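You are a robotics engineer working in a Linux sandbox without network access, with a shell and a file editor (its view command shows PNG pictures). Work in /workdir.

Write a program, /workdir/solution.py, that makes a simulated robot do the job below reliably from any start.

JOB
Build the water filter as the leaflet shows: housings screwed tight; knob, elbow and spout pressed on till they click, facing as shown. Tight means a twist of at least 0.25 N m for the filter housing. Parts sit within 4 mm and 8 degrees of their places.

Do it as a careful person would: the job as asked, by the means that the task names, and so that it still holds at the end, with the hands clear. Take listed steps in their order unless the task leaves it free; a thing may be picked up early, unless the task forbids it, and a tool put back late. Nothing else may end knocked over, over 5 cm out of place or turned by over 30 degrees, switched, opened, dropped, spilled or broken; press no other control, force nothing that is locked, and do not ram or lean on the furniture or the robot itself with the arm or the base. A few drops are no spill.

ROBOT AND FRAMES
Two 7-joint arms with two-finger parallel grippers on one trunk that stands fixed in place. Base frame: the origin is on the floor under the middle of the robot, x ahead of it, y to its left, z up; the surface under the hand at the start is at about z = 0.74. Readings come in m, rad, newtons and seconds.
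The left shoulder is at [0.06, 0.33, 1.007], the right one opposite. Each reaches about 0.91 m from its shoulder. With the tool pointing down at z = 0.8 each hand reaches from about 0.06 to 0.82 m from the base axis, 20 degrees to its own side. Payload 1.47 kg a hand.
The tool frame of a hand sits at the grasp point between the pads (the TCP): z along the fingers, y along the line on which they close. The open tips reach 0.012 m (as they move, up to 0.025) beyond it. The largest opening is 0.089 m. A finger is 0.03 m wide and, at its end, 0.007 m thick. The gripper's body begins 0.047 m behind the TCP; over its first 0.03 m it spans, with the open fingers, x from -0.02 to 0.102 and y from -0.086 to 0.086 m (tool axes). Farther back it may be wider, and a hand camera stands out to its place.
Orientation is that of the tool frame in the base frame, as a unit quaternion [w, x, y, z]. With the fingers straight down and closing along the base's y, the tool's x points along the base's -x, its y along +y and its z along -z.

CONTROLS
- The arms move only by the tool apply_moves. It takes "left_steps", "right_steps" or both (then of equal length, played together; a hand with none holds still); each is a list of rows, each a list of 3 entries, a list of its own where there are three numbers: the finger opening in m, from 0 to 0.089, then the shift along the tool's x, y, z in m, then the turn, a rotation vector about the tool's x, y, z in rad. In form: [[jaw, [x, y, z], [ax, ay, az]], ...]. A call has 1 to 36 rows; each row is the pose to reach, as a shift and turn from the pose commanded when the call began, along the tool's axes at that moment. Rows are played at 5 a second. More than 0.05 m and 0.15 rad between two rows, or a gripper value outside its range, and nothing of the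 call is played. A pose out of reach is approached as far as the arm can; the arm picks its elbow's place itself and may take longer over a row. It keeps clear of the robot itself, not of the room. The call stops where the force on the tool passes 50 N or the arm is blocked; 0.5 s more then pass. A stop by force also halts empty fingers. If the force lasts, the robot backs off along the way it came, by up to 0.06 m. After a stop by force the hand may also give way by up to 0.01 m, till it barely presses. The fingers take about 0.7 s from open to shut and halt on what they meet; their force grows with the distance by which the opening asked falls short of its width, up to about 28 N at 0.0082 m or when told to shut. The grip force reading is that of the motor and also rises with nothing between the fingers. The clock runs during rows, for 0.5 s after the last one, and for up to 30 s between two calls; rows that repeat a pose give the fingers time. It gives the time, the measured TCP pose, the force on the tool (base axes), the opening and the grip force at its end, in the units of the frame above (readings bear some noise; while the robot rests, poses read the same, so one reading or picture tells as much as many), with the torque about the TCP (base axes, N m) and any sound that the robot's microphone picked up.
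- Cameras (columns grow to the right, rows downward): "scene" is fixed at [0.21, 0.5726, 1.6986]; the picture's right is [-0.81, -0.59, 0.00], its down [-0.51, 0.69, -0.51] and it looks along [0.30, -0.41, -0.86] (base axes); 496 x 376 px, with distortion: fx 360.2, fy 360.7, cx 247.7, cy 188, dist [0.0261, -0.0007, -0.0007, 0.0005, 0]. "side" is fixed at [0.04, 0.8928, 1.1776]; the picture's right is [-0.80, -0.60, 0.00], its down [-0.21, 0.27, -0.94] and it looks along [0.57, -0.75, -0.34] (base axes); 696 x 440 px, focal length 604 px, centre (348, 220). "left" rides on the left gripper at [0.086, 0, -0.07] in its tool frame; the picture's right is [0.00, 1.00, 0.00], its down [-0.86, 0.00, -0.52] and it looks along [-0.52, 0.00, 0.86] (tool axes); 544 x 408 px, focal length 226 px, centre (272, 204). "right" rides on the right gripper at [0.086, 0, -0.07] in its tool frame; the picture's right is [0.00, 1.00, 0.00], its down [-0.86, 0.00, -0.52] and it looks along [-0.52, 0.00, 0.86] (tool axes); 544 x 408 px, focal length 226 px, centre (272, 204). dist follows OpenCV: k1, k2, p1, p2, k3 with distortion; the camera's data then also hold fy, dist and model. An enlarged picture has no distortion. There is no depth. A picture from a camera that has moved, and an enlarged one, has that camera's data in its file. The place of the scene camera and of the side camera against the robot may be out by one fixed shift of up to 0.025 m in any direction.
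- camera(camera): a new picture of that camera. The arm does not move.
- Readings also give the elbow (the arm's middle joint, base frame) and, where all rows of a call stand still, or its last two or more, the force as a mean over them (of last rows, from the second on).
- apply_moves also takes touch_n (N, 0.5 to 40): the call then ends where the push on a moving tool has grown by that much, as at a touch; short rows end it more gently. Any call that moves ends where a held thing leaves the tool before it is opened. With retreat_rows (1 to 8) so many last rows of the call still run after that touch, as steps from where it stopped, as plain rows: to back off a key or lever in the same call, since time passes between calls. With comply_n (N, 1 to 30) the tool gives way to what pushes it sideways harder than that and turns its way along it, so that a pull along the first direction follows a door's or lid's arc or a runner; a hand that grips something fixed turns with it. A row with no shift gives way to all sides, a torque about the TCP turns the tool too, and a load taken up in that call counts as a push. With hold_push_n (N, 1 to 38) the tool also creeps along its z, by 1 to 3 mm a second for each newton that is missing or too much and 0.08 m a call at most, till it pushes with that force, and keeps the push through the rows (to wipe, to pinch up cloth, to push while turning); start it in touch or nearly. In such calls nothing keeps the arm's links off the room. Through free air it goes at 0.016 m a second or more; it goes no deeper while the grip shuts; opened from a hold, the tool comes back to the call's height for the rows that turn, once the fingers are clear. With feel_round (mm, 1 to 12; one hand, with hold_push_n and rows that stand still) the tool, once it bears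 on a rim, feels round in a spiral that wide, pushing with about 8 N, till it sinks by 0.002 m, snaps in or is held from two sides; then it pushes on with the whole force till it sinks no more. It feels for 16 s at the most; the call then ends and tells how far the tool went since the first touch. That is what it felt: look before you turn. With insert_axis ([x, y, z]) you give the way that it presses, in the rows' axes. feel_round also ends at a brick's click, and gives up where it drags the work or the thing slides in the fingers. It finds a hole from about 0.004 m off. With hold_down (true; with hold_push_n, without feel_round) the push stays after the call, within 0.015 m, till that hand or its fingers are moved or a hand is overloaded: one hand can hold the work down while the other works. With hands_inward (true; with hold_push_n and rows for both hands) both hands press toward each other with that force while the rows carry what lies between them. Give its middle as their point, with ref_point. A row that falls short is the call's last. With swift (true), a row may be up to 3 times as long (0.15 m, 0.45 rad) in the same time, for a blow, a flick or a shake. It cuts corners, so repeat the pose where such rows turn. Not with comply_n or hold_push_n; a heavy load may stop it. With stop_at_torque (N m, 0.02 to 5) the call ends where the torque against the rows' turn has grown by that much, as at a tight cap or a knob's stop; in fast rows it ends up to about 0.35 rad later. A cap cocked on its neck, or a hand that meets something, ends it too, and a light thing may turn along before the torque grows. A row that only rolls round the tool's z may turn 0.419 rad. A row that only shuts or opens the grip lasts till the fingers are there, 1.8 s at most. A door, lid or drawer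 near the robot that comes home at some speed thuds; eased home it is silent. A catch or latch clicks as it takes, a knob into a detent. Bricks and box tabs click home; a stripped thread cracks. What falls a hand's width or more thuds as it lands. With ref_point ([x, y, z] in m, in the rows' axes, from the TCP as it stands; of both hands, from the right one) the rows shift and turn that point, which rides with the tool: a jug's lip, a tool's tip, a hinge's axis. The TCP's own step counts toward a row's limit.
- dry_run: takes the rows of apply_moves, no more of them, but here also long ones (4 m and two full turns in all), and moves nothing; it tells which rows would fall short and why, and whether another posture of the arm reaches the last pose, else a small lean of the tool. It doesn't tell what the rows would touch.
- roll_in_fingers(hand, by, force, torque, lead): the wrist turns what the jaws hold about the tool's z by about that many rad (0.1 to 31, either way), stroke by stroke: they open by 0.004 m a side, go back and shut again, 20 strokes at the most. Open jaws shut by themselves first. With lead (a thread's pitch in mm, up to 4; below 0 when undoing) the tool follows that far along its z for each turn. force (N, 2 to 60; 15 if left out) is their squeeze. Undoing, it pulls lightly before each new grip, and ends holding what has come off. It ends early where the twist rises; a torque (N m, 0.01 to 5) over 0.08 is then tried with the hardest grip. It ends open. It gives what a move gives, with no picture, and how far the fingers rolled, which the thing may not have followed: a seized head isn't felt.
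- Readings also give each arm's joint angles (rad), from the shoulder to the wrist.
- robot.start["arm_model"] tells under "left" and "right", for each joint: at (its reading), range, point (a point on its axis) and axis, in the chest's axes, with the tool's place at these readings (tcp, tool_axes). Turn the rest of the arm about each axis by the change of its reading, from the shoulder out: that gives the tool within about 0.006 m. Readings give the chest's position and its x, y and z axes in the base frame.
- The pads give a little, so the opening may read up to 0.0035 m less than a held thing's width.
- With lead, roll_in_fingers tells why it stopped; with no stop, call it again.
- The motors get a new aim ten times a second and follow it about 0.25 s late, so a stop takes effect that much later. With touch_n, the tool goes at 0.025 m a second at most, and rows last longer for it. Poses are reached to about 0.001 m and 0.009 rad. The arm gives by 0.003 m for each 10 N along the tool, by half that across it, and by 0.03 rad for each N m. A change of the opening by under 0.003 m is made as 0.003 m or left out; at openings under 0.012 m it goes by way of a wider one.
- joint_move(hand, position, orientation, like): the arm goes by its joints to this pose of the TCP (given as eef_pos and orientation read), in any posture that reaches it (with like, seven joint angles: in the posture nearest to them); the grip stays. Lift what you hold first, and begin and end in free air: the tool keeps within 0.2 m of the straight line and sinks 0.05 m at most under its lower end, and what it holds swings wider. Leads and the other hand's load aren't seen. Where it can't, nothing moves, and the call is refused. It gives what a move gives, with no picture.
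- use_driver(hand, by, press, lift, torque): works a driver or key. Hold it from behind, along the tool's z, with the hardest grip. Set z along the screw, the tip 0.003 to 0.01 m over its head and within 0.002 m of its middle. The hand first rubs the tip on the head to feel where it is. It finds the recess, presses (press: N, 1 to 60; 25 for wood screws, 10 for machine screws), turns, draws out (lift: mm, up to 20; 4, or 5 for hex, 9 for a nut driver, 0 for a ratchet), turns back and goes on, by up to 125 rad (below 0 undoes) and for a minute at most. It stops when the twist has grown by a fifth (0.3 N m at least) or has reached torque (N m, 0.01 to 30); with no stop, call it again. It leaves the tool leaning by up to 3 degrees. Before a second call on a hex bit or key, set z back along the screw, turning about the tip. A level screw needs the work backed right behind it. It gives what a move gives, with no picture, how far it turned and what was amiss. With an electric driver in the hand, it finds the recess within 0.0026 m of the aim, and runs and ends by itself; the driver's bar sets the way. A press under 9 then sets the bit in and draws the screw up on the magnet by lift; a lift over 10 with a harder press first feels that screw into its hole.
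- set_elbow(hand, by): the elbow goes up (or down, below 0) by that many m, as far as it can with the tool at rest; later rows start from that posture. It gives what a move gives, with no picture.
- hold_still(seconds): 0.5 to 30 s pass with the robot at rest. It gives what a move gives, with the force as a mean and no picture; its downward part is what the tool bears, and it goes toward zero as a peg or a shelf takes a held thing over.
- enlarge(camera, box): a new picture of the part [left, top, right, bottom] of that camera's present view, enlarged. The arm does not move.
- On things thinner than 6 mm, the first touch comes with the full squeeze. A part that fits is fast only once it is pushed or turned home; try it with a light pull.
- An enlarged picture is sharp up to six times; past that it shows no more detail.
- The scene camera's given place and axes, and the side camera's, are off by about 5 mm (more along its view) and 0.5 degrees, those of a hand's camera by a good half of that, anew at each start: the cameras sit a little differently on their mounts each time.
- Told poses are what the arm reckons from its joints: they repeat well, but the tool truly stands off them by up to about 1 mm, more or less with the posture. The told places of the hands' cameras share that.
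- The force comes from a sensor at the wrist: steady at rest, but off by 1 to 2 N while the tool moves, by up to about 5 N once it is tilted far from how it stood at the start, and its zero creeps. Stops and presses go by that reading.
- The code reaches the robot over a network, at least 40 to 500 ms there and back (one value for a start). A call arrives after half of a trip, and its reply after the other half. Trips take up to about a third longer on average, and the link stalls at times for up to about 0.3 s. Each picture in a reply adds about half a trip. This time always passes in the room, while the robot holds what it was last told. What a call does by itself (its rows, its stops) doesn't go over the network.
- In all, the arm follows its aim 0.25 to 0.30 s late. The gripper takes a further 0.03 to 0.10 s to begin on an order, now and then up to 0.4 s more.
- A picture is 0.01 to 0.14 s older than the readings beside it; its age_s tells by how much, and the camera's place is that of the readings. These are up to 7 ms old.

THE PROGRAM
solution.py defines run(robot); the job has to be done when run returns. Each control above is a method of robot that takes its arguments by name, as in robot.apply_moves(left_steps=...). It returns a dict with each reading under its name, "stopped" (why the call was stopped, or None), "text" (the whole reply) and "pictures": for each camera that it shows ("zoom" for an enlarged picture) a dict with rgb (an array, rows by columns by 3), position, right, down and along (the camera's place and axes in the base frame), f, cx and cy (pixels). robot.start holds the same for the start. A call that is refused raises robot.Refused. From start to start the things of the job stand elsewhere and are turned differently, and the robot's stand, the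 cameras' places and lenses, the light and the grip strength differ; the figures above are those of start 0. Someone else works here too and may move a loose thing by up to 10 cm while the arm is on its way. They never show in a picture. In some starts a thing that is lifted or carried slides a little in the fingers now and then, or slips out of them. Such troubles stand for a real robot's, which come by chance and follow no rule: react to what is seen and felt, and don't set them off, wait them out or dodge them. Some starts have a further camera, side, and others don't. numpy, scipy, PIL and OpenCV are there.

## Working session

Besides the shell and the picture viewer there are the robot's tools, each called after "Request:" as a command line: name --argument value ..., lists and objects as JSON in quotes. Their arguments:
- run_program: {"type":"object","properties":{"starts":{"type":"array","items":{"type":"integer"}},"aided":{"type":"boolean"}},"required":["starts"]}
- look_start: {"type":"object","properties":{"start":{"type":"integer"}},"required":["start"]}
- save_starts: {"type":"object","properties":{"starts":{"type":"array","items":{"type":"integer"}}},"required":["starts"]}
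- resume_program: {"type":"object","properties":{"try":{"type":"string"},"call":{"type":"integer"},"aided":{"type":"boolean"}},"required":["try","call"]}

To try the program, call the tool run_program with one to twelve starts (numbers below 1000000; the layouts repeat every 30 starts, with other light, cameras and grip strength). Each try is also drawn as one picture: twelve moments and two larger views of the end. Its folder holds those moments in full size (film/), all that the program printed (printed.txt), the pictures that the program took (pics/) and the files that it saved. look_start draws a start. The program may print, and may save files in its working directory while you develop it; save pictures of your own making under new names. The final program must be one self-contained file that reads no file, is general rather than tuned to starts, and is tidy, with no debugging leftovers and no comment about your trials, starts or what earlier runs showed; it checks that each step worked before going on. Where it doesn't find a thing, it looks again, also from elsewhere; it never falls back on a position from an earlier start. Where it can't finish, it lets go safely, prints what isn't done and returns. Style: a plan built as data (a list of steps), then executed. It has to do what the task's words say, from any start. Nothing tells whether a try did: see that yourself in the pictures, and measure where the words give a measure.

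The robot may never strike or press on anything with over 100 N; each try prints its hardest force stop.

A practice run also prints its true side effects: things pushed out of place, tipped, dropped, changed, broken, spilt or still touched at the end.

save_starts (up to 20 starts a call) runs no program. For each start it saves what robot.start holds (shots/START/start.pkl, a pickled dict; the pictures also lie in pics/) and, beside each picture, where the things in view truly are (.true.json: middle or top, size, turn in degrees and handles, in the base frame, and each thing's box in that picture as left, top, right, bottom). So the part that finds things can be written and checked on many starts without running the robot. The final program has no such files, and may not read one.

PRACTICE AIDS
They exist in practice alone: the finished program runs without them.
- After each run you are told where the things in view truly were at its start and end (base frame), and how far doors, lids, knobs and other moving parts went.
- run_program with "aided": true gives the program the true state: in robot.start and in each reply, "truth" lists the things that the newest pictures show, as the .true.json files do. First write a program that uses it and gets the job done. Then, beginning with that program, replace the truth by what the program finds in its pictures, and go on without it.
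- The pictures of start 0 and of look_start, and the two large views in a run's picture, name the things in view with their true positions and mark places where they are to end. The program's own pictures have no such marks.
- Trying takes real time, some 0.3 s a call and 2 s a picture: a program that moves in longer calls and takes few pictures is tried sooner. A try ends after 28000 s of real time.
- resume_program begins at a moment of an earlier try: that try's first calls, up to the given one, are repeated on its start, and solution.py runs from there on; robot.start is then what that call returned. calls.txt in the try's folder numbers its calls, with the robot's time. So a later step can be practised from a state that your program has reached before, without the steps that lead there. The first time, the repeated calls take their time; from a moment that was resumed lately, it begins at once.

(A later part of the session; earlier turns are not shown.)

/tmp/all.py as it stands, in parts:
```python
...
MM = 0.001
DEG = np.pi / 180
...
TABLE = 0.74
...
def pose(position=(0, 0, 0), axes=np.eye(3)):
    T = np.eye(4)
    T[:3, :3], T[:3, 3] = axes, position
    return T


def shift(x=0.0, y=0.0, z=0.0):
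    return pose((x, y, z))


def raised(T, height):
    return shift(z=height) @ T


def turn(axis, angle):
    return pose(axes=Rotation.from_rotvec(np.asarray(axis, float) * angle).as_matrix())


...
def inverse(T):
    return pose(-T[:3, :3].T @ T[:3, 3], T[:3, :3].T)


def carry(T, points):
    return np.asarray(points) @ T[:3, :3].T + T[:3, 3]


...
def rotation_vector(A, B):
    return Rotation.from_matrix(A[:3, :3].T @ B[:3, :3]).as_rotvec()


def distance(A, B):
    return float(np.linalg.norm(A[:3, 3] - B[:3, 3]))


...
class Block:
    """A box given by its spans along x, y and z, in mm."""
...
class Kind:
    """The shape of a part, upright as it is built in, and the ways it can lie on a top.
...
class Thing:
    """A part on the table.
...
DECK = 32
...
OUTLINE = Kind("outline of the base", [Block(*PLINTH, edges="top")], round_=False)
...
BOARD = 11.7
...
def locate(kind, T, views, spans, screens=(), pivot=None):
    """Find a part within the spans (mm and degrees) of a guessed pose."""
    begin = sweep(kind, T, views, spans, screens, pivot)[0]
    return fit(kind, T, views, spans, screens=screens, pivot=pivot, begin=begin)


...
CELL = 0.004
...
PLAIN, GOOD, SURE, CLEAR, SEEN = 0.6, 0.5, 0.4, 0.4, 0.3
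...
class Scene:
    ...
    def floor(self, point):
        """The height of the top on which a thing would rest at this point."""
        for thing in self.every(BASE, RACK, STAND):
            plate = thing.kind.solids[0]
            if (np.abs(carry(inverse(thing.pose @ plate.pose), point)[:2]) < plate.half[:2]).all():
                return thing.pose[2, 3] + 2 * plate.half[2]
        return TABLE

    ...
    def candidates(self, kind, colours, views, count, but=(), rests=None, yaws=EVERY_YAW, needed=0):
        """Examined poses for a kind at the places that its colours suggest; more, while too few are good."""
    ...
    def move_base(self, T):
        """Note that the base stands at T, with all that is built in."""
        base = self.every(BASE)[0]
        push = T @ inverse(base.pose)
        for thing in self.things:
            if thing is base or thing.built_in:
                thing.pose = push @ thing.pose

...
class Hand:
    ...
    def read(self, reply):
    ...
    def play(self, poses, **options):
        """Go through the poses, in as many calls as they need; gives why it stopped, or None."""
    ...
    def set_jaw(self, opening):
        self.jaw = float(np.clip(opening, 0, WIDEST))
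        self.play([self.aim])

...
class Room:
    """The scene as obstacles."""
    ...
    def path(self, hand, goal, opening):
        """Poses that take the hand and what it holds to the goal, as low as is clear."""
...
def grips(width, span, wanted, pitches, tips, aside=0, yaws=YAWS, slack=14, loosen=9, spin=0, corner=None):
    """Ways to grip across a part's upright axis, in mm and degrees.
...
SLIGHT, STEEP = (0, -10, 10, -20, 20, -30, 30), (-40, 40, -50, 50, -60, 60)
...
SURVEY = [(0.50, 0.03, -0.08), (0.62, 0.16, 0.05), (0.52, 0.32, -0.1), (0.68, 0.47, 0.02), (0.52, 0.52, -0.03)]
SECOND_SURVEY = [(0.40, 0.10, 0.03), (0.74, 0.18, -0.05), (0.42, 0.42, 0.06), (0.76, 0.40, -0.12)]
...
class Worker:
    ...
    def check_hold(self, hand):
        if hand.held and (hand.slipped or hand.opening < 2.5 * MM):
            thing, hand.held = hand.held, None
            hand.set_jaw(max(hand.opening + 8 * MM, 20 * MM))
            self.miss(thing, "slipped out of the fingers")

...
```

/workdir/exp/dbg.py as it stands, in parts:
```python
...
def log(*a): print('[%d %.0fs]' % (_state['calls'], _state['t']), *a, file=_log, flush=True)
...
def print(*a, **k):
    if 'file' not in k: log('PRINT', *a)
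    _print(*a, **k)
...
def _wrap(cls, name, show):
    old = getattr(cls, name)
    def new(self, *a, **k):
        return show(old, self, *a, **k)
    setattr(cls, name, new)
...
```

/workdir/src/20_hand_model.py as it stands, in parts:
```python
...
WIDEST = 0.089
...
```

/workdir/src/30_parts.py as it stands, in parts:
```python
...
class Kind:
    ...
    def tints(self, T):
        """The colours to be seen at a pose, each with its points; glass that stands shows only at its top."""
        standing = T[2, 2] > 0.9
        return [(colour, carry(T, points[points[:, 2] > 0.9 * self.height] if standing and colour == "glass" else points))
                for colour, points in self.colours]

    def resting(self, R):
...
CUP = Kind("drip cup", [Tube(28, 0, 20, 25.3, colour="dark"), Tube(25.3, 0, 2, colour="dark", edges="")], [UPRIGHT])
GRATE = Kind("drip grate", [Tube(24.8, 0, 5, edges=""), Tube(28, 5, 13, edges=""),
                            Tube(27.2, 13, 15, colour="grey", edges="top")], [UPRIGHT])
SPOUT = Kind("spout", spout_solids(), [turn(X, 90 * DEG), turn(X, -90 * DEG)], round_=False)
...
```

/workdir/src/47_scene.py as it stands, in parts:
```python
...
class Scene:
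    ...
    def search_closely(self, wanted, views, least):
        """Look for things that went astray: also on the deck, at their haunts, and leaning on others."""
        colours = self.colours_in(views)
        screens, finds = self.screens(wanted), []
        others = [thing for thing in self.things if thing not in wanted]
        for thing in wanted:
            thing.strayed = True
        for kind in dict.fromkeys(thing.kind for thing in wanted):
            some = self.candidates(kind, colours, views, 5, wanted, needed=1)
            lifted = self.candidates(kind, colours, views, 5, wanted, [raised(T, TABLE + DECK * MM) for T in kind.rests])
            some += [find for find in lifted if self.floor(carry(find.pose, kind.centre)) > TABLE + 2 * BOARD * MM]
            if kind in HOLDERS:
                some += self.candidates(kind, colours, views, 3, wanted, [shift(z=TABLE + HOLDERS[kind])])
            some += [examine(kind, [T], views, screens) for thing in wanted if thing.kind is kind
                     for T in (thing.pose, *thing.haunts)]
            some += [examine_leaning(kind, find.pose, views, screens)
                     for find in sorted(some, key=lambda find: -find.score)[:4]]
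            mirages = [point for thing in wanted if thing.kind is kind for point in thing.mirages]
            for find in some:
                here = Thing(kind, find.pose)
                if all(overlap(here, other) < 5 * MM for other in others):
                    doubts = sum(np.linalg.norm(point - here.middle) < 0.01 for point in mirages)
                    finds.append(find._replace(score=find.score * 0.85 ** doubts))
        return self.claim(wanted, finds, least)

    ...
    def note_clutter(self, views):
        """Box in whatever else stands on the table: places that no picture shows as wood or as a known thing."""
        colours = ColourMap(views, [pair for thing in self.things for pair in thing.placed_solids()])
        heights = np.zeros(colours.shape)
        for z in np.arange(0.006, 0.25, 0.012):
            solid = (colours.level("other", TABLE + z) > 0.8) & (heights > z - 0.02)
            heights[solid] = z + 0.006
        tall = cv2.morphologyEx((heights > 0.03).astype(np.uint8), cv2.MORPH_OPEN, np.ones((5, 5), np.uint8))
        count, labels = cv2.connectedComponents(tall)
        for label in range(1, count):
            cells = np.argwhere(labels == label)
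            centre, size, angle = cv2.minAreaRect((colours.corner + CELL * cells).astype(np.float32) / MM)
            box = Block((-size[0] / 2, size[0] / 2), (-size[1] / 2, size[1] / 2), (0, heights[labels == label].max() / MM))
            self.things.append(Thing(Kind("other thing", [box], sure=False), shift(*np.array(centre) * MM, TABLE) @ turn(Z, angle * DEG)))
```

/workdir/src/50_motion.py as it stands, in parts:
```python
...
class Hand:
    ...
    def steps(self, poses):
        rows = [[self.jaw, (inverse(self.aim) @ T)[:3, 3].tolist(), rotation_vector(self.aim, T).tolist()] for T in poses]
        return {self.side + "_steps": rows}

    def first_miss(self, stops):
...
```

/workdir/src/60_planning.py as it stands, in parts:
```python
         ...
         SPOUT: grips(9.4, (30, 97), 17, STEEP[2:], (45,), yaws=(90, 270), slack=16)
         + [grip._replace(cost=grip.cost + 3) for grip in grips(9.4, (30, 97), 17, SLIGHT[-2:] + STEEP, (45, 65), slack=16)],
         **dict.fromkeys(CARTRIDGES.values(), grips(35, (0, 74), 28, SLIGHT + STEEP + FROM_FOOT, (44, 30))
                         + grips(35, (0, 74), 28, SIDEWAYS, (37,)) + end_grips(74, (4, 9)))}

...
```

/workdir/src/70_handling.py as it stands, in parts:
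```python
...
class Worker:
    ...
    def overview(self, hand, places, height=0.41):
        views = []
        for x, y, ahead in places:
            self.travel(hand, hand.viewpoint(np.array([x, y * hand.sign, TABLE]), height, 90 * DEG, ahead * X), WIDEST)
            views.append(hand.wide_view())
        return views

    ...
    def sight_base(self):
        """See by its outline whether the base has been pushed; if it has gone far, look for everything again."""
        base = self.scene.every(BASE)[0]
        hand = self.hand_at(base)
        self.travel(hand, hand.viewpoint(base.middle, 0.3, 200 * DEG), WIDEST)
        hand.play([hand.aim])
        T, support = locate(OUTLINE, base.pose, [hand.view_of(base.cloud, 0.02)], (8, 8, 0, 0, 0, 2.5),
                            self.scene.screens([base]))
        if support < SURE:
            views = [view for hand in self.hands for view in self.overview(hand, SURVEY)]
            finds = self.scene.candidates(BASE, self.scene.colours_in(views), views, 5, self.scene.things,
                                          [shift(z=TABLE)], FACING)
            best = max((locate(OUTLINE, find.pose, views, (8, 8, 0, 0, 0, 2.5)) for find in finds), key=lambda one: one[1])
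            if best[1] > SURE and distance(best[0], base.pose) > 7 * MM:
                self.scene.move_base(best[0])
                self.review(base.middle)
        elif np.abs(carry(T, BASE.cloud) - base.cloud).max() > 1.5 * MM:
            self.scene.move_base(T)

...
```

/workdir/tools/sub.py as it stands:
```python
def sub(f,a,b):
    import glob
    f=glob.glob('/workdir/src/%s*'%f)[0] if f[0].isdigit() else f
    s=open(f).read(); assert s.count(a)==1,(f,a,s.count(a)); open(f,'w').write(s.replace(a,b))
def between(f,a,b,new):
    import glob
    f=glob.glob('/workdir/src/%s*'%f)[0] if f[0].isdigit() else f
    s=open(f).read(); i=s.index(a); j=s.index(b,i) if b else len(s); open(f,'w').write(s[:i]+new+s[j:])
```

```bash
cd /workdir; cp -r src /tmp/src_023; python3 - <<'E'
exec(open('tools/sub.py').read())
sub('30','''        standing = T[2, 2] > 0.9
        return [(colour, carry(T, points[points[:, 2] > 0.9 * self.height] if standing and colour == "glass" else points))
                for colour, points in self.colours]
''','''        lowest = 0.9 * self.height if T[2, 2] > 0.9 else -np.inf
        return [(colour, carry(T, points[points[:, 2] > lowest] if colour == "glass" else points))
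                for colour, points in self.colours]
''')
sub('47','''            lifted = self.candidates(kind, colours, views, 5, wanted, [raised(T, TABLE + DECK * MM) for T in kind.rests])
            some += [find for find in lifted if self.floor(carry(find.pose, kind.centre)) > TABLE + 2 * BOARD * MM]
''','''            deck_high = [raised(T, TABLE + DECK * MM) for T in kind.rests]
            some += [find for find in self.candidates(kind, colours, views, 5, wanted, deck_high)
                     if self.floor(carry(find.pose, kind.centre)) > TABLE + 2 * BOARD * MM]
''')
between('47','            centre, size, angle = cv2.minAreaRect',None,'''            centre, size, angle = cv2.minAreaRect((colours.corner + CELL * cells).astype(np.float32) / MM)
            box = Block(*((-side / 2, side / 2) for side in size), (0, heights[labels == label].max() / MM))
            place = shift(*np.array(centre) * MM, TABLE) @ turn(Z, angle * DEG)
            self.things.append(Thing(Kind("other thing", [box], sure=False), place))
''')
sub('50','''        rows = [[self.jaw, (inverse(self.aim) @ T)[:3, 3].tolist(), rotation_vector(self.aim, T).tolist()] for T in poses]
        return {self.side + "_steps": rows}
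''','''        back = inverse(self.aim)
        rows = [[self.jaw, (back @ T)[:3, 3].tolist(), rotation_vector(self.aim, T).tolist()] for T in poses]
        return {self.side + "_steps": rows}
''')
sub('60','''         + [grip._replace(cost=grip.cost + 3) for grip in grips(9.4, (30, 97), 17, SLIGHT[-2:] + STEEP, (45, 65), slack=16)],
''','''         + [grip._replace(cost=grip.cost + 3)
            for grip in grips(9.4, (30, 97), 17, SLIGHT[-2:] + STEEP, (45, 65), slack=16)],
''')
sub('70','''        views = []
        for hand, places, height, least in [(hands[0], near, 0.33, SURE), *product(hands, [SURVEY], [0.41], [SURE]),
                                            (hands[0], SECOND_SURVEY, 0.33, SURE), (hands[1], SECOND_SURVEY, 0.33, SEEN)]:
''','''        rounds = [(hands[0], near, 0.33, SURE), (hands[0], SURVEY, 0.41, SURE), (hands[1], SURVEY, 0.41, SURE),
                  (hands[0], SECOND_SURVEY, 0.33, SURE), (hands[1], SECOND_SURVEY, 0.33, SEEN)]
        views = []
        for hand, places, height, least in rounds:
''')
sub('70','''            best = max((locate(OUTLINE, find.pose, views, (8, 8, 0, 0, 0, 2.5)) for find in finds), key=lambda one: one[1])
            if best[1] > SURE and distance(best[0], base.pose) > 7 * MM:
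                self.scene.move_base(best[0])
''','''            T, support = max((locate(OUTLINE, find.pose, views, (8, 8, 0, 0, 0, 2.5)) for find in finds),
                             key=lambda one: one[1], default=(T, 0))
            if support > SURE and distance(T, base.pose) > 7 * MM:
                self.scene.move_base(T)
''')
E
awk 'length>120{print FILENAME": "FNR": "length}' src/*.py; cat src/*.py | grep -n -B3 "^# -----" | grep -c '^[0-9]*-$'; cat src/*.py | grep -c "^# -----"; cat src/*.py | python3 -c "
import sys,re
s=sys.stdin.read()
for m in re.finditer(r'(\n+)# -------+ (.*)',s): print(len(m[1]),m[2])"
for d in runs/02[123]_*; do grep -a -B4 "slipped out" $d/log.txt | grep -a "left the tool" | cut -c1-110 | sed "s|^|${d#runs/} |"; done | head -24
```

```text
20
11
3 geometry
3 the hand's own shape
3 the parts
1 seeing
3 finding
3 what is where
3 moving
3 choosing grips and paths
3 looking, taking and putting
3 making the parts fast
3 the plan
021_start40 [473 1349s]   . r [0.4409 0.0206 0.8211] w0.0 F [-0.5 -0.2 -0.4] J3 0.4 J7 -1.8 E1.26 stopped in row 8 (right 
021_start43 [547 1370s]   . l [0.3699 0.2355 0.8998] w0.0 F [ 0.2  0.4 -0.1] J3 3.1 J7 2.9 E1.30 stopped in row 1 (left ha
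021_start46 [155 270s]   . l [0.7216 0.0604 0.8049] w0.0 F [-0.7  0.2 -1. ] J3 0.1 J7 0.3 E1.17 stopped in row 5 (left han
022_start33 [215 374s]   . l [0.59   0.3993 0.8081] w0.0 F [-0.1  0.4 -0.1] J3 -0.1 J7 -2.0 E1.25 stopped in row 8 (left h
022_start33 [515 1217s]   . r [ 0.4639 -0.1893  0.9522] w0.0 F [ 0.1 -0.1  0.2] J3 0.4 J7 -0.7 E1.30 stopped in row 20 (ri
022_start38 [193 355s]   . l [0.5026 0.0645 0.8659] w0.0 F [-0.4  0.4  0.5] J3 0.1 J7 -1.8 E1.28 stopped in row 5 (left ha
022_start60 [856 2096s]   . l [0.8214 0.4444 0.7962] w22.9 F [ 0.2 -0.4  0.5] J3 0.3 J7 0.3 E1.10 stopped in row 7 (left h
022_start73 [533 1268s]   . l [0.5822 0.2654 0.9316] w0.0 F [-0.2  0.4  0.9] J3 0.3 J7 -1.9 E1.28 stopped in row 13 (left 
022_start76 [498 1228s]   . r [ 0.4656 -0.1681  0.8501] w0.0 F [ 1.8  0.9 -0.3] J3 0.1 J7 1.3 E1.30 stopped in row 11 (rig
022_start76 [518 1278s]   . r [ 0.326  -0.2055  0.7986] w0.0 F [ 0.1  0.  -0.4] J3 0.3 J7 -0.2 E1.30 stopped in row 8 (rig
023_start60 [361 873s]   . l [ 0.3627 -0.0631  0.8509] w0.0 F [ 1.4  0.1 -0.6] J3 0.5 J7 0.2 E1.26 stopped in row 5 (left 
023_start60 [510 1333s]   . l [0.5304 0.1931 0.8662] w1.3 F [ 0.7 -0.2  0.5] J3 0.2 J7 0.2 E1.29 stopped in row 23 (left h
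023_start61 [198 419s]   . l [0.4463 0.19   0.8814] w0.0 F [ 0.2 -0.5  0.3] J3 -0.0 J7 -0.1 E1.30 stopped in row 12 (left 
023_start61 [293 604s]   . l [0.642  0.3999 0.8111] w0.0 F [ 0.2 -0.7  0.4] J3 -1.0 J7 -0.1 E1.18 stopped in row 8 (left h
023_start66 [400 1062s]   . l [ 0.3655 -0.0631  0.8169] w0.0 F [-3.  -1.5  2.5] J3 0.0 J7 -0.0 E1.22 stopped in row 8 (lef
023_start66 [479 1347s]   . r [ 0.6376 -0.2283  0.9423] w0.0 F [-0.3  0.  -0.3] J3 0.3 J7 -1.8 E1.26 stopped in row 9 (rig
023_start66 [638 1712s]   . l [0.4117 0.2434 0.8049] w0.3 F [ 0.  -0.6 -0.4] J3 0.5 J7 -2.2 E1.30 stopped in row 8 (left h
023_start67 [573 1431s]   . l [0.4524 0.0885 0.829 ] w0.0 F [ 0.5 -0.2 -0.1] J3 -1.3 J7 -3.0 E1.23 stopped in row 12 (left
023_start69 [192 376s]   . l [0.6465 0.1968 0.9386] w0.0 F [0.  0.2 0. ] J3 -0.2 J7 1.2 E1.28 stopped in row 12 (left hand
```

```bash
cd /workdir; python3 - <<'E'
s=open('src/20_hand_model.py').read()
print(repr(open('src/30_parts.py').read()[-30:]), repr(open('src/40_vision.py').read()[:10]))
s=open('src/40_vision.py').read()
open('src/40_vision.py','w').write('\n\n'+s)
E
cat > exp/e19.py <<'E'

# practice only: let go of parts on the way, to exercise the recovery
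_drop = dict(rng=None, done=set(), now=None)
def _release(hand):
    jaw = hand.jaw
    hand.set_jaw(min(hand.opening + 0.03, WIDEST)); hand.play([hand.aim]*3); hand.set_jaw(0); hand.slipped = True
    log('FORCED DROP', hand.held.kind.name, hand.pose[:3,3])
def _lift(old, self, hand):
    old(self, hand)
    if _drop['rng'] is None: _drop['rng'] = np.random.default_rng(int(abs(hand.pose[1,3])*1e7))
    rng, thing = _drop['rng'], hand.held
    if id(thing) in _drop['done']: return
    _drop['done'].add(id(thing))
    if rng.random() < (1 if thing.kind is SPOUT else 0.3 if thing.kind in (CUP, GRATE) else 0.08):
        f = rng.uniform(-0.25, 0.9)
        if f < 0: _release(hand); self.check_hold(hand)
        else: _drop['now'] = f
_wrap(Worker, 'lift', _lift)
def _fly(old, self, hand, goal, jaw=None):
    if hand.held and _drop['now'] is not None:
        poses = Room(self.scene, [hand.held]).path(hand, goal, max(jaw or 0, hand.opening))
        hand.play(poses[:int(_drop['now']*len(poses))+1]); _drop['now'] = None
        _release(hand); self.check_hold(hand)
    return old(self, hand, goal, jaw)
_wrap(Worker, 'fly', _fly)
E
tools/build.sh exp/dbg.py exp/e19.py
```

```text
'"wood") for side in (-1, 1)])\n' '# --------'
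```

Request:
run_program --starts '[70,71,72,74,75,77,78,79,103,106]' --aided true

```text
start 70: the program ran to its end; ended at 2306 s after 923 calls; force stops 0; side effects: none; picture: runs/024_start70/film.png
truly, at the start (base frame, m): sealing ring middle [0.706, 0.045, 0.762], turned -87.0 degrees; white cartridge middle [0.467, 0.395, 0.777], turned -137.0 degrees; end plug middle [0.389, 0.087, 0.749], turned 44.0 degrees; sealing ring middle [0.71, -0.04, 0.762], turned -87.0 degrees; black cartridge middle [0.643, 0.167, 0.777], turned 76.0 degrees; end plug middle [0.509, 0.162, 0.749], turned -130.0 degrees; sealing ring middle [0.713, -0.125, 0.762], turned -87.0 degrees; blue cartridge middle [0.729, 0.14, 0.777], turned -33.0 degrees; end plug middle [0.433, 0.194, 0.749], turned -117.0 degrees; drip cup middle [0.739, 0.357, 0.75], turned -149.0 degrees; drip grate middle [0.642, 0.367, 0.747], turned 92.0 degrees; filter housing middle [0.446, -0.311, 0.767], turned -3.0 degrees; filter housing middle [0.508, -0.403, 0.767], turned 179.0 degrees; filter housing middle [0.504, -0.521, 0.767], turned -156.0 degrees; tap knob middle [0.703, -0.204, 0.749], turned -142.0 degrees; inlet elbow middle [0.632, -0.273, 0.76], turned 59.0 degrees
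truly, at the end (base frame, m): sealing ring middle [0.59, -0.101, 0.774], turned 150.0 degrees; white cartridge middle [0.59, 0.07, 0.809], turned -166.0 degrees; end plug middle [0.589, -0.015, 0.847], turned 89.0 degrees; sealing ring middle [0.589, -0.015, 0.774], turned -170.0 degrees; black cartridge middle [0.589, -0.015, 0.809], turned -134.0 degrees; end plug middle [0.59, 0.07, 0.847], turned 5.0 degrees; sealing ring middle [0.589, 0.07, 0.774], turned -150.0 degrees; blue cartridge middle [0.589, -0.1, 0.809], turned -78.0 degrees; end plug middle [0.59, -0.1, 0.847], turned -72.0 degrees; drip cup middle [0.529, -0.181, 0.782], turned 166.0 degrees; drip grate middle [0.529, -0.181, 0.793], turned -8.0 degrees; filter housing middle [0.59, -0.015, 0.825], turned 65.0 degrees; filter housing middle [0.589, -0.1, 0.825], turned -121.0 degrees; filter housing middle [0.59, 0.07, 0.825], turned -97.0 degrees; tap knob middle [0.518, -0.1, 0.786], turned -113.0 degrees; inlet elbow middle [0.519, 0.095, 0.795], turned -90.0 degrees
/workdir/runs/024_start70
ring round the right nec: the sealing ring is not on its neck
housing screwed onto the: the filter housing has turned in the fingers
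housing screwed onto the: the filter housing slipped out of the fingers
spout pressed into the o: the spout slipped out of the fingers
spout pressed into the o: the spout was not found
spout pressed into the o: the spout was not found
The water filter is built.

start 71: the program ran to its end; ended at 2459 s after 1001 calls; force stops 0; side effects: none; picture: runs/024_start71/film.png
truly, at the start (base frame, m): sealing ring middle [0.704, 0.147, 0.762], turned -79.0 degrees; white cartridge middle [0.558, 0.538, 0.777], turned 168.0 degrees; end plug middle [0.743, 0.349, 0.749], turned -159.0 degrees; sealing ring middle [0.719, 0.063, 0.762], turned -79.0 degrees; black cartridge middle [0.668, 0.469, 0.777], turned 77.0 degrees; end plug middle [0.392, 0.239, 0.749], turned 85.0 degrees; sealing ring middle [0.735, -0.02, 0.762], turned -79.0 degrees; blue cartridge middle [0.518, 0.366, 0.777], turned -77.0 degrees; end plug middle [0.382, 0.45, 0.749], turned 86.0 degrees; drip cup middle [0.655, 0.314, 0.75], turned 162.0 degrees; drip grate middle [0.808, 0.446, 0.747], turned 12.0 degrees; filter housing middle [0.398, 0.01, 0.767], turned -6.0 degrees; filter housing middle [0.396, -0.175, 0.767], turned 157.0 degrees; filter housing middle [0.503, -0.416, 0.767], turned 94.0 degrees; tap knob middle [0.606, -0.288, 0.749], turned 48.0 degrees; inlet elbow middle [0.538, -0.097, 0.748], turned -65.0 degrees
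truly, at the end (base frame, m): sealing ring middle [0.589, 0.221, 0.774], turned -130.0 degrees; white cartridge middle [0.589, 0.22, 0.809], turned 137.0 degrees; end plug middle [0.59, 0.05, 0.847], turned -159.0 degrees; sealing ring middle [0.59, 0.051, 0.774], turned -107.0 degrees; black cartridge middle [0.59, 0.135, 0.809], turned 47.0 degrees; end plug middle [0.589, 0.22, 0.847], turned 85.0 degrees; sealing ring middle [0.59, 0.135, 0.774], turned -90.0 degrees; blue cartridge middle [0.59, 0.05, 0.809], turned -107.0 degrees; end plug middle [0.59, 0.135, 0.847], turned 56.0 degrees; drip cup middle [0.53, -0.03, 0.782], turned 136.0 degrees; drip grate middle [0.531, -0.03, 0.793], turned -2.0 degrees; filter housing middle [0.59, 0.05, 0.825], turned -109.0 degrees; filter housing middle [0.59, 0.135, 0.825], turned -126.0 degrees; filter housing middle [0.59, 0.22, 0.825], turned -125.0 degrees; tap knob middle [0.519, 0.05, 0.786], turned 90.0 degrees; inlet elbow middle [0.519, 0.246, 0.795], turned -90.0 degrees
/workdir/runs/024_start71
ring round the middle ne: the sealing ring did not come between the fingers
elbow pressed into the i: the inlet elbow slipped out of the fingers
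cup into its seat: the drip cup did not come between the fingers
spout pressed into the o: the spout slipped out of the fingers
spout pressed into the o: the spout is not where it was
spout pressed into the o: the spout was not found
spout pressed into the o: the spout was not found
spout pressed into the o: the spout was not found
spout pressed into the o: the spout was not found
spout pressed into the o: the spout was not found
Not done from this step on: spout pressed into the outlet.

start 72: the program ran to its end; ended at 1135 s after 538 calls; force stops 0; side effects: wf mineral is still touched; picture: runs/024_start72/film.png
truly, at the start (base frame, m): sealing ring middle [0.698, 0.032, 0.762], turned -86.0 degrees; white cartridge middle [0.367, -0.017, 0.777], turned 119.0 degrees; end plug middle [0.843, 0.154, 0.749], turned -108.0 degrees; sealing ring middle [0.703, -0.052, 0.762], turned -86.0 degrees; black cartridge middle [0.374, 0.394, 0.777], turned -13.0 degrees; end plug middle [0.524, 0.388, 0.749], turned -144.0 degrees; sealing ring middle [0.709, -0.137, 0.762], turned -86.0 degrees; blue cartridge middle [0.345, 0.132, 0.777], turned 2.0 degrees; end plug middle [0.548, 0.313, 0.749], turned 169.0 degrees; drip cup middle [0.537, 0.173, 0.75], turned 57.0 degrees; drip grate middle [0.643, 0.278, 0.747], turned 34.0 degrees; filter housing middle [0.388, -0.201, 0.767], turned -168.0 degrees; filter housing middle [0.683, -0.571, 0.767], turned -169.0 degrees; filter housing middle [0.448, -0.313, 0.767], turned 158.0 degrees; tap knob middle [0.491, -0.491, 0.749], turned -13.0 degrees; inlet elbow middle [0.702, -0.457, 0.748], turned 96.0 degrees
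truly, at the end (base frame, m): sealing ring middle [0.59, -0.014, 0.774], turned 177.0 degrees; white cartridge middle [0.59, 0.069, 0.809], turned 134.0 degrees; end plug middle [0.843, 0.154, 0.749], turned -108.0 degrees; sealing ring middle [0.591, -0.1, 0.774], turned -127.0 degrees; black cartridge middle [0.59, -0.015, 0.809], turned -73.0 degrees; end plug middle [0.524, 0.388, 0.749], turned -144.0 degrees; sealing ring middle [0.589, 0.07, 0.774], turned -138.0 degrees; blue cartridge middle [0.175, 0.263, 0.748], turned 0.0 degrees; end plug middle [0.548, 0.313, 0.749], turned 169.0 degrees; drip cup middle [0.537, 0.173, 0.75], turned 57.0 degrees; drip grate middle [0.643, 0.278, 0.747], turned 34.0 degrees; filter housing middle [0.388, -0.201, 0.767], turned -168.0 degrees; filter housing middle [0.683, -0.571, 0.767], turned -169.0 degrees; filter housing middle [0.448, -0.313, 0.767], turned 158.0 degrees; tap knob middle [0.491, -0.491, 0.749], turned -13.0 degrees; inlet elbow middle [0.702, -0.457, 0.748], turned 96.0 degrees
/workdir/runs/024_start72
blue cartridge into the : the blue cartridge slipped out of the fingers
blue cartridge into the : the blue cartridge was not found
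blue cartridge into the : the blue cartridge was not found
blue cartridge into the : the blue cartridge was not found
blue cartridge into the : the blue cartridge was not found
blue cartridge into the : the blue cartridge was not found
blue cartridge into the : the blue cartridge was not found
Not done from this step on: blue cartridge into the right neck.

start 74: the program ran to its end; ended at 2578 s after 992 calls; force stops 0; side effects: none; picture: runs/024_start74/film.png
truly, at the start (base frame, m): sealing ring middle [0.702, 0.252, 0.762], turned -87.0 degrees; white cartridge middle [0.685, 0.439, 0.777], turned -65.0 degrees; end plug middle [0.615, 0.488, 0.749], turned 72.0 degrees; sealing ring middle [0.705, 0.167, 0.762], turned -87.0 degrees; black cartridge middle [0.502, 0.61, 0.777], turned -56.0 degrees; end plug middle [0.391, 0.184, 0.749], turned 91.0 degrees; sealing ring middle [0.709, 0.082, 0.762], turned -87.0 degrees; blue cartridge middle [0.837, 0.455, 0.777], turned 46.0 degrees; end plug middle [0.627, 0.391, 0.749], turned -87.0 degrees; drip cup middle [0.502, 0.385, 0.75], turned 83.0 degrees; drip grate middle [0.616, 0.63, 0.747], turned 106.0 degrees; filter housing middle [0.388, 0.076, 0.767], turned -76.0 degrees; filter housing middle [0.83, -0.135, 0.767], turned 106.0 degrees; filter housing middle [0.536, -0.102, 0.767], turned -2.0 degrees; tap knob middle [0.403, -0.105, 0.749], turned 177.0 degrees; inlet elbow middle [0.438, -0.29, 0.748], turned -87.0 degrees
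truly, at the end (base frame, m): sealing ring middle [0.588, 0.271, 0.774], turned -135.0 degrees; white cartridge middle [0.589, 0.27, 0.809], turned -95.0 degrees; end plug middle [0.589, 0.1, 0.847], turned 30.0 degrees; sealing ring middle [0.588, 0.186, 0.774], turned -134.0 degrees; black cartridge middle [0.589, 0.185, 0.809], turned -102.0 degrees; end plug middle [0.589, 0.184, 0.847], turned 107.0 degrees; sealing ring middle [0.589, 0.101, 0.774], turned -52.0 degrees; blue cartridge middle [0.589, 0.1, 0.809], turned 61.0 degrees; end plug middle [0.589, 0.27, 0.847], turned -132.0 degrees; drip cup middle [0.529, 0.02, 0.782], turned 54.0 degrees; drip grate middle [0.529, 0.02, 0.793], turned -145.0 degrees; filter housing middle [0.589, 0.27, 0.825], turned -124.0 degrees; filter housing middle [0.589, 0.1, 0.825], turned -145.0 degrees; filter housing middle [0.589, 0.185, 0.825], turned -138.0 degrees; tap knob middle [0.518, 0.1, 0.786], turned 12.0 degrees; inlet elbow middle [0.518, 0.295, 0.795], turned -90.0 degrees
/workdir/runs/024_start74
grate onto the cup: the drip grate slipped out of the fingers
spout pressed into the o: the spout slipped out of the fingers
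spout pressed into the o: the spout lies where no hand can take it
spout pressed into the o: the spout is not where it was
spout pressed into the o: the spout lies where no hand can take it
spout pressed into the o: the spout was not found
spout pressed into the o: the spout lies where no hand can take it
spout pressed into the o: the spout is not where it was
Not done from this step on: spout pressed into the outlet.

start 75: the program ran to its end; ended at 339 s after 174 calls; force stops 0; side effects: none; picture: runs/024_start75/film.png
truly, at the start (base frame, m): sealing ring middle [0.76, 0.32, 0.762], turned -85.0 degrees; white cartridge middle [0.453, 0.348, 0.777], turned 20.0 degrees; end plug middle [0.447, 0.22, 0.749], turned -28.0 degrees; sealing ring middle [0.767, 0.235, 0.762], turned -85.0 degrees; black cartridge middle [0.661, 0.402, 0.777], turned 169.0 degrees; end plug middle [0.663, 0.473, 0.749], turned -50.0 degrees; sealing ring middle [0.775, 0.151, 0.762], turned -85.0 degrees; blue cartridge middle [0.528, 0.453, 0.777], turned 59.0 degrees; end plug middle [0.559, 0.591, 0.749], turned 71.0 degrees; drip cup middle [0.734, 0.435, 0.75], turned -105.0 degrees; drip grate middle [0.685, 0.556, 0.747], turned 174.0 degrees; filter housing middle [0.402, -0.026, 0.767], turned -38.0 degrees; filter housing middle [0.541, -0.166, 0.767], turned 8.0 degrees; filter housing middle [0.414, -0.178, 0.767], turned -74.0 degrees; tap knob middle [0.729, 0.015, 0.749], turned 118.0 degrees; inlet elbow middle [0.638, -0.125, 0.748], turned 95.0 degrees
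truly, at the end (base frame, m): sealing ring middle [0.64, 0.27, 0.774], turned 150.0 degrees; white cartridge middle [0.453, 0.348, 0.777], turned 20.0 degrees; end plug middle [0.447, 0.22, 0.749], turned -28.0 degrees; sealing ring middle [0.654, 0.192, 0.785], turned 174.0 degrees; black cartridge middle [0.661, 0.402, 0.777], turned 169.0 degrees; end plug middle [0.663, 0.473, 0.749], turned -50.0 degrees; sealing ring middle [0.775, 0.151, 0.762], turned -85.0 degrees; blue cartridge middle [0.528, 0.453, 0.777], turned 59.0 degrees; end plug middle [0.559, 0.591, 0.749], turned 71.0 degrees; drip cup middle [0.734, 0.435, 0.75], turned -105.0 degrees; drip grate middle [0.685, 0.556, 0.747], turned 174.0 degrees; filter housing middle [0.402, -0.026, 0.767], turned -38.0 degrees; filter housing middle [0.541, -0.166, 0.767], turned 8.0 degrees; filter housing middle [0.414, -0.178, 0.767], turned -74.0 degrees; tap knob middle [0.729, 0.015, 0.749], turned 118.0 degrees; inlet elbow middle [0.638, -0.125, 0.748], turned 95.0 degrees
/workdir/runs/024_start75
ring round the middle ne: the sealing ring slipped out of the fingers
ring round the middle ne: the sealing ring lies where no hand can take it
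ring round the middle ne: the sealing ring lies where no hand can take it
ring round the middle ne: the sealing ring lies where no hand can take it
ring round the middle ne: the sealing ring lies where no hand can take it
ring round the middle ne: the sealing ring lies where no hand can take it
ring round the middle ne: the sealing ring lies where no hand can take it
Not done from this step on: ring round the middle neck.

start 77: the program ran to its end; ended at 1777 s after 732 calls; force stops 0; side effects: none; picture: runs/024_start77/film.png
truly, at the start (base frame, m): sealing ring middle [0.726, 0.156, 0.762], turned -90.0 degrees; white cartridge middle [0.766, 0.513, 0.777], turned -86.0 degrees; end plug middle [0.795, 0.359, 0.749], turned 28.0 degrees; sealing ring middle [0.726, 0.071, 0.762], turned -90.0 degrees; black cartridge middle [0.432, 0.12, 0.777], turned 2.0 degrees; end plug middle [0.378, 0.441, 0.749], turned -169.0 degrees; sealing ring middle [0.725, -0.014, 0.762], turned -90.0 degrees; blue cartridge middle [0.703, 0.384, 0.777], turned 127.0 degrees; end plug middle [0.612, 0.577, 0.749], turned 156.0 degrees; drip cup middle [0.601, 0.378, 0.75], turned -75.0 degrees; drip grate middle [0.565, 0.485, 0.747], turned 39.0 degrees; filter housing middle [0.523, -0.16, 0.789], turned -103.0 degrees; filter housing middle [0.409, -0.284, 0.767], turned -8.0 degrees; filter housing middle [0.363, -0.096, 0.767], turned 129.0 degrees; tap knob middle [0.407, 0.047, 0.749], turned 105.0 degrees; inlet elbow middle [0.728, -0.113, 0.748], turned -90.0 degrees
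truly, at the end (base frame, m): sealing ring middle [0.589, 0.22, 0.774], turned -133.0 degrees; white cartridge middle [0.59, 0.219, 0.809], turned -84.0 degrees; end plug middle [0.59, 0.049, 0.847], turned 29.0 degrees; sealing ring middle [0.589, 0.135, 0.774], turned 179.0 degrees; black cartridge middle [0.59, 0.134, 0.809], turned 17.0 degrees; end plug middle [0.59, 0.219, 0.847], turned 162.0 degrees; sealing ring middle [0.59, 0.05, 0.774], turned -32.0 degrees; blue cartridge middle [0.59, 0.05, 0.809], turned 96.0 degrees; end plug middle [0.59, 0.134, 0.847], turned 127.0 degrees; drip cup middle [0.53, -0.029, 0.782], turned -111.0 degrees; drip grate middle [0.531, -0.028, 0.793], turned -22.0 degrees; filter housing middle [0.59, 0.22, 0.825], turned -85.0 degrees; filter housing middle [0.59, 0.05, 0.825], turned -116.0 degrees; filter housing middle [0.59, 0.135, 0.825], turned -127.0 degrees; tap knob middle [0.519, 0.05, 0.786], turned -74.0 degrees; inlet elbow middle [0.519, 0.245, 0.795], turned -90.0 degrees
/workdir/runs/024_start77
grate onto the cup: the drip grate did not come between the fingers
spout pressed into the o: the spout slipped out of the fingers
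spout pressed into the o: the spout lies where no hand can take it
spout pressed into the o: the spout lies where no hand can take it
spout pressed into the o: the spout is not where it was
spout pressed into the o: the spout lies where no hand can take it
spout pressed into the o: the spout is not where it was
spout pressed into the o: the spout lies where no hand can take it
Not done from this step on: spout pressed into the outlet.

start 78: the program ran to its end; ended at 2299 s after 948 calls; force stops 0; side effects: none; picture: runs/024_start78/film.png
truly, at the start (base frame, m): sealing ring middle [0.695, 0.115, 0.762], turned -86.0 degrees; white cartridge middle [0.535, 0.366, 0.777], turned -63.0 degrees; end plug middle [0.556, 0.266, 0.749], turned 65.0 degrees; sealing ring middle [0.701, 0.03, 0.762], turned -86.0 degrees; black cartridge middle [0.413, 0.433, 0.777], turned 99.0 degrees; end plug middle [0.595, 0.366, 0.749], turned 0.0 degrees; sealing ring middle [0.708, -0.054, 0.762], turned -86.0 degrees; blue cartridge middle [0.567, 0.511, 0.777], turned -179.0 degrees; end plug middle [0.656, 0.307, 0.749], turned -176.0 degrees; drip cup middle [0.707, 0.224, 0.75], turned -36.0 degrees; drip grate middle [0.325, 0.201, 0.747], turned 96.0 degrees; filter housing middle [0.335, -0.054, 0.767], turned 111.0 degrees; filter housing middle [0.447, -0.212, 0.767], turned 0.0 degrees; filter housing middle [0.728, -0.373, 0.767], turned 26.0 degrees; tap knob middle [0.759, -0.144, 0.749], turned 102.0 degrees; inlet elbow middle [0.423, -0.037, 0.748], turned 87.0 degrees
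truly, at the end (base frame, m): sealing ring middle [0.59, 0.17, 0.774], turned -149.0 degrees; white cartridge middle [0.591, 0.169, 0.809], turned -76.0 degrees; end plug middle [0.59, 0.169, 0.847], turned 65.0 degrees; sealing ring middle [0.59, 0.085, 0.774], turned -55.0 degrees; black cartridge middle [0.59, 0.085, 0.809], turned 55.0 degrees; end plug middle [0.59, 0.0, 0.847], turned -31.0 degrees; sealing ring middle [0.589, 0.0, 0.774], turned -137.0 degrees; blue cartridge middle [0.59, -0.001, 0.809], turned 136.0 degrees; end plug middle [0.591, 0.084, 0.847], turned 153.0 degrees; drip cup middle [0.53, -0.081, 0.782], turned -52.0 degrees; drip grate middle [0.53, -0.081, 0.793], turned -6.0 degrees; filter housing middle [0.59, 0.17, 0.825], turned -127.0 degrees; filter housing middle [0.59, 0.085, 0.825], turned -141.0 degrees; filter housing middle [0.59, 0.0, 0.825], turned -85.0 degrees; tap knob middle [0.519, 0.0, 0.786], turned 27.0 degrees; inlet elbow middle [0.52, 0.195, 0.795], turned -90.0 degrees
/workdir/runs/024_start78
white cartridge into the: the white cartridge slipped out of the fingers
grate onto the cup: the drip grate slipped out of the fingers
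spout pressed into the o: the spout slipped out of the fingers
spout pressed into the o: the spout is not where it was
spout pressed into the o: the spout lies where no hand can take it
spout pressed into the o: the spout is not where it was
spout pressed into the o: the spout was not found
spout pressed into the o: the spout is not where it was
spout pressed into the o: the spout lies where no hand can take it
Not done from this step on: spout pressed into the outlet.

start 79: the program ran to its end; ended at 1570 s after 713 calls; force stops 0; side effects: none; picture: runs/024_start79/film.png
truly, at the start (base frame, m): sealing ring middle [0.691, 0.064, 0.762], turned -90.0 degrees; white cartridge middle [0.688, 0.366, 0.777], turned 57.0 degrees; end plug middle [0.583, 0.457, 0.749], turned 139.0 degrees; sealing ring middle [0.691, -0.021, 0.762], turned -90.0 degrees; black cartridge middle [0.771, 0.379, 0.777], turned -101.0 degrees; end plug middle [0.442, 0.149, 0.749], turned -82.0 degrees; sealing ring middle [0.69, -0.106, 0.762], turned -90.0 degrees; blue cartridge middle [0.644, 0.432, 0.777], turned -6.0 degrees; end plug middle [0.706, 0.215, 0.749], turned 166.0 degrees; drip cup middle [0.598, 0.272, 0.75], turned -11.0 degrees; drip grate middle [0.431, 0.314, 0.747], turned 174.0 degrees; filter housing middle [0.529, -0.33, 0.767], turned 164.0 degrees; filter housing middle [0.423, -0.025, 0.767], turned -176.0 degrees; filter housing middle [0.413, -0.153, 0.767], turned 87.0 degrees; tap knob middle [0.637, -0.468, 0.749], turned 147.0 degrees; inlet elbow middle [0.705, -0.407, 0.748], turned 71.0 degrees
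truly, at the end (base frame, m): sealing ring middle [0.591, 0.12, 0.774], turned -15.0 degrees; white cartridge middle [0.59, 0.119, 0.809], turned 27.0 degrees; end plug middle [0.59, -0.05, 0.847], turned 80.0 degrees; sealing ring middle [0.59, -0.05, 0.774], turned -24.0 degrees; black cartridge middle [0.589, 0.034, 0.809], turned -71.0 degrees; end plug middle [0.59, 0.119, 0.847], turned -82.0 degrees; sealing ring middle [0.59, 0.035, 0.774], turned -49.0 degrees; blue cartridge middle [0.589, -0.05, 0.809], turned -66.0 degrees; end plug middle [0.589, 0.034, 0.847], turned 151.0 degrees; drip cup middle [0.529, -0.131, 0.782], turned -27.0 degrees; drip grate middle [0.529, -0.132, 0.793], turned 130.0 degrees; filter housing middle [0.59, -0.05, 0.825], turned 33.0 degrees; filter housing middle [0.59, 0.12, 0.825], turned -144.0 degrees; filter housing middle [0.59, 0.035, 0.825], turned 26.0 degrees; tap knob middle [0.519, -0.05, 0.786], turned -109.0 degrees; inlet elbow middle [0.519, 0.145, 0.795], turned -90.0 degrees
/workdir/runs/024_start79
spout pressed into the o: the spout slipped out of the fingers
The water filter is built.

start 103: the program ran to its end; ended at 1761 s after 783 calls; force stops 0; side effects: none; picture: runs/024_start103/film.png
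truly, at the start (base frame, m): sealing ring middle [0.709, 0.22, 0.762], turned -94.0 degrees; white cartridge middle [0.393, 0.157, 0.777], turned -73.0 degrees; end plug middle [0.365, 0.259, 0.749], turned -170.0 degrees; sealing ring middle [0.703, 0.135, 0.762], turned -94.0 degrees; black cartridge middle [0.65, 0.379, 0.777], turned 115.0 degrees; end plug middle [0.425, 0.072, 0.749], turned -12.0 degrees; sealing ring middle [0.697, 0.051, 0.762], turned -94.0 degrees; blue cartridge middle [0.452, 0.397, 0.777], turned -88.0 degrees; end plug middle [0.602, 0.462, 0.749], turned -7.0 degrees; drip cup middle [0.641, 0.58, 0.75], turned 85.0 degrees; drip grate middle [0.386, 0.557, 0.747], turned 86.0 degrees; filter housing middle [0.392, -0.164, 0.767], turned -26.0 degrees; filter housing middle [0.75, -0.339, 0.767], turned -152.0 degrees; filter housing middle [0.359, -0.284, 0.767], turned 30.0 degrees; tap knob middle [0.423, -0.008, 0.749], turned -127.0 degrees; inlet elbow middle [0.578, -0.103, 0.748], turned -82.0 degrees
truly, at the end (base frame, m): sealing ring middle [0.589, 0.221, 0.774], turned -143.0 degrees; white cartridge middle [0.589, 0.221, 0.809], turned -58.0 degrees; end plug middle [0.589, 0.051, 0.847], turned 37.0 degrees; sealing ring middle [0.59, 0.136, 0.774], turned -7.0 degrees; black cartridge middle [0.589, 0.136, 0.809], turned 100.0 degrees; end plug middle [0.589, 0.222, 0.847], turned 6.0 degrees; sealing ring middle [0.59, 0.051, 0.774], turned -174.0 degrees; blue cartridge middle [0.589, 0.051, 0.809], turned 105.0 degrees; end plug middle [0.589, 0.136, 0.847], turned -37.0 degrees; drip cup middle [0.53, -0.029, 0.782], turned 38.0 degrees; drip grate middle [0.529, -0.029, 0.793], turned 12.0 degrees;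 filter housing middle [0.589, 0.136, 0.825], turned -101.0 degrees; filter housing middle [0.589, 0.221, 0.825], turned -96.0 degrees; filter housing middle [0.59, 0.051, 0.825], turned 44.0 degrees; tap knob middle [0.519, 0.051, 0.786], turned 53.0 degrees; inlet elbow middle [0.518, 0.246, 0.795], turned -90.0 degrees
/workdir/runs/024_start103
blue cartridge into the : the blue cartridge slipped out of the fingers
plug into the white cart: the end plug slipped out of the fingers
plug into the blue cartr: the end plug slipped out of the fingers
housing screwed onto the: the filter housing slipped out of the fingers
cup into its seat: the drip cup slipped out of the fingers
spout pressed into the o: the spout slipped out of the fingers
The water filter is built.

start 106: the program ran to its end; ended at 2111 s after 837 calls; force stops 0; side effects: none; picture: runs/024_start106/film.png
truly, at the start (base frame, m): sealing ring middle [0.71, 0.206, 0.762], turned -88.0 degrees; white cartridge middle [0.849, 0.33, 0.777], turned 143.0 degrees; end plug middle [0.428, 0.149, 0.749], turned -166.0 degrees; sealing ring middle [0.713, 0.121, 0.762], turned -88.0 degrees; black cartridge middle [0.466, 0.439, 0.777], turned 30.0 degrees; end plug middle [0.861, 0.218, 0.749], turned 4.0 degrees; sealing ring middle [0.715, 0.036, 0.762], turned -88.0 degrees; blue cartridge middle [0.385, 0.316, 0.777], turned 119.0 degrees; end plug middle [0.776, 0.458, 0.749], turned 100.0 degrees; drip cup middle [0.67, 0.367, 0.75], turned -137.0 degrees; drip grate middle [0.528, 0.297, 0.747], turned -53.0 degrees; filter housing middle [0.388, -0.392, 0.767], turned 72.0 degrees; filter housing middle [0.352, -0.249, 0.767], turned 102.0 degrees; filter housing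 middle [0.425, -0.129, 0.767], turned 146.0 degrees; tap knob middle [0.542, -0.207, 0.749], turned 27.0 degrees; inlet elbow middle [0.551, -0.261, 0.748], turned -104.0 degrees
truly, at the end (base frame, m): sealing ring middle [0.59, 0.084, 0.774], turned -135.0 degrees; white cartridge middle [0.589, 0.17, 0.809], turned 171.0 degrees; end plug middle [0.589, 0.17, 0.847], turned -152.0 degrees; sealing ring middle [0.59, 0.169, 0.774], turned -48.0 degrees; black cartridge middle [0.589, 0.085, 0.809], turned 159.0 degrees; end plug middle [0.59, 0.0, 0.847], turned 64.0 degrees; sealing ring middle [0.589, 0.0, 0.774], turned -45.0 degrees; blue cartridge middle [0.59, 0.0, 0.809], turned 118.0 degrees; end plug middle [0.59, 0.085, 0.847], turned 145.0 degrees; drip cup middle [0.534, -0.084, 0.786], turned -168.0 degrees; drip grate middle [0.476, 0.15, 0.764], turned -99.0 degrees; filter housing middle [0.59, 0.0, 0.825], turned 39.0 degrees; filter housing middle [0.59, 0.085, 0.825], turned -114.0 degrees; filter housing middle [0.59, 0.17, 0.825], turned -127.0 degrees; tap knob middle [0.519, 0.0, 0.786], turned -94.0 degrees; inlet elbow middle [0.519, 0.195, 0.795], turned -90.0 degrees
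/workdir/runs/024_start106
ring round the left neck: the sealing ring slipped out of the fingers
black cartridge into the: the black cartridge slipped out of the fingers
plug into the blue cartr: the end plug slipped out of the fingers
housing screwed onto the: the filter housing slipped out of the fingers
knob pressed onto the va: the tap knob slipped out of the fingers
elbow pressed into the i: the inlet elbow slipped out of the fingers
grate onto the cup: the drip grate slipped out of the fingers
grate onto the cup: the drip grate did not come between the fingers
grate onto the cup: the drip grate lies where no hand can take it
grate onto the cup: the drip grate lies where no hand can take it
grate onto the cup: the drip grate lies where no hand can take it
grate onto the cup: the drip grate lies where no hand can take it
grate onto the cup: the drip grate lies where no hand can take it
Not done from this step on: grate onto the cup.
```

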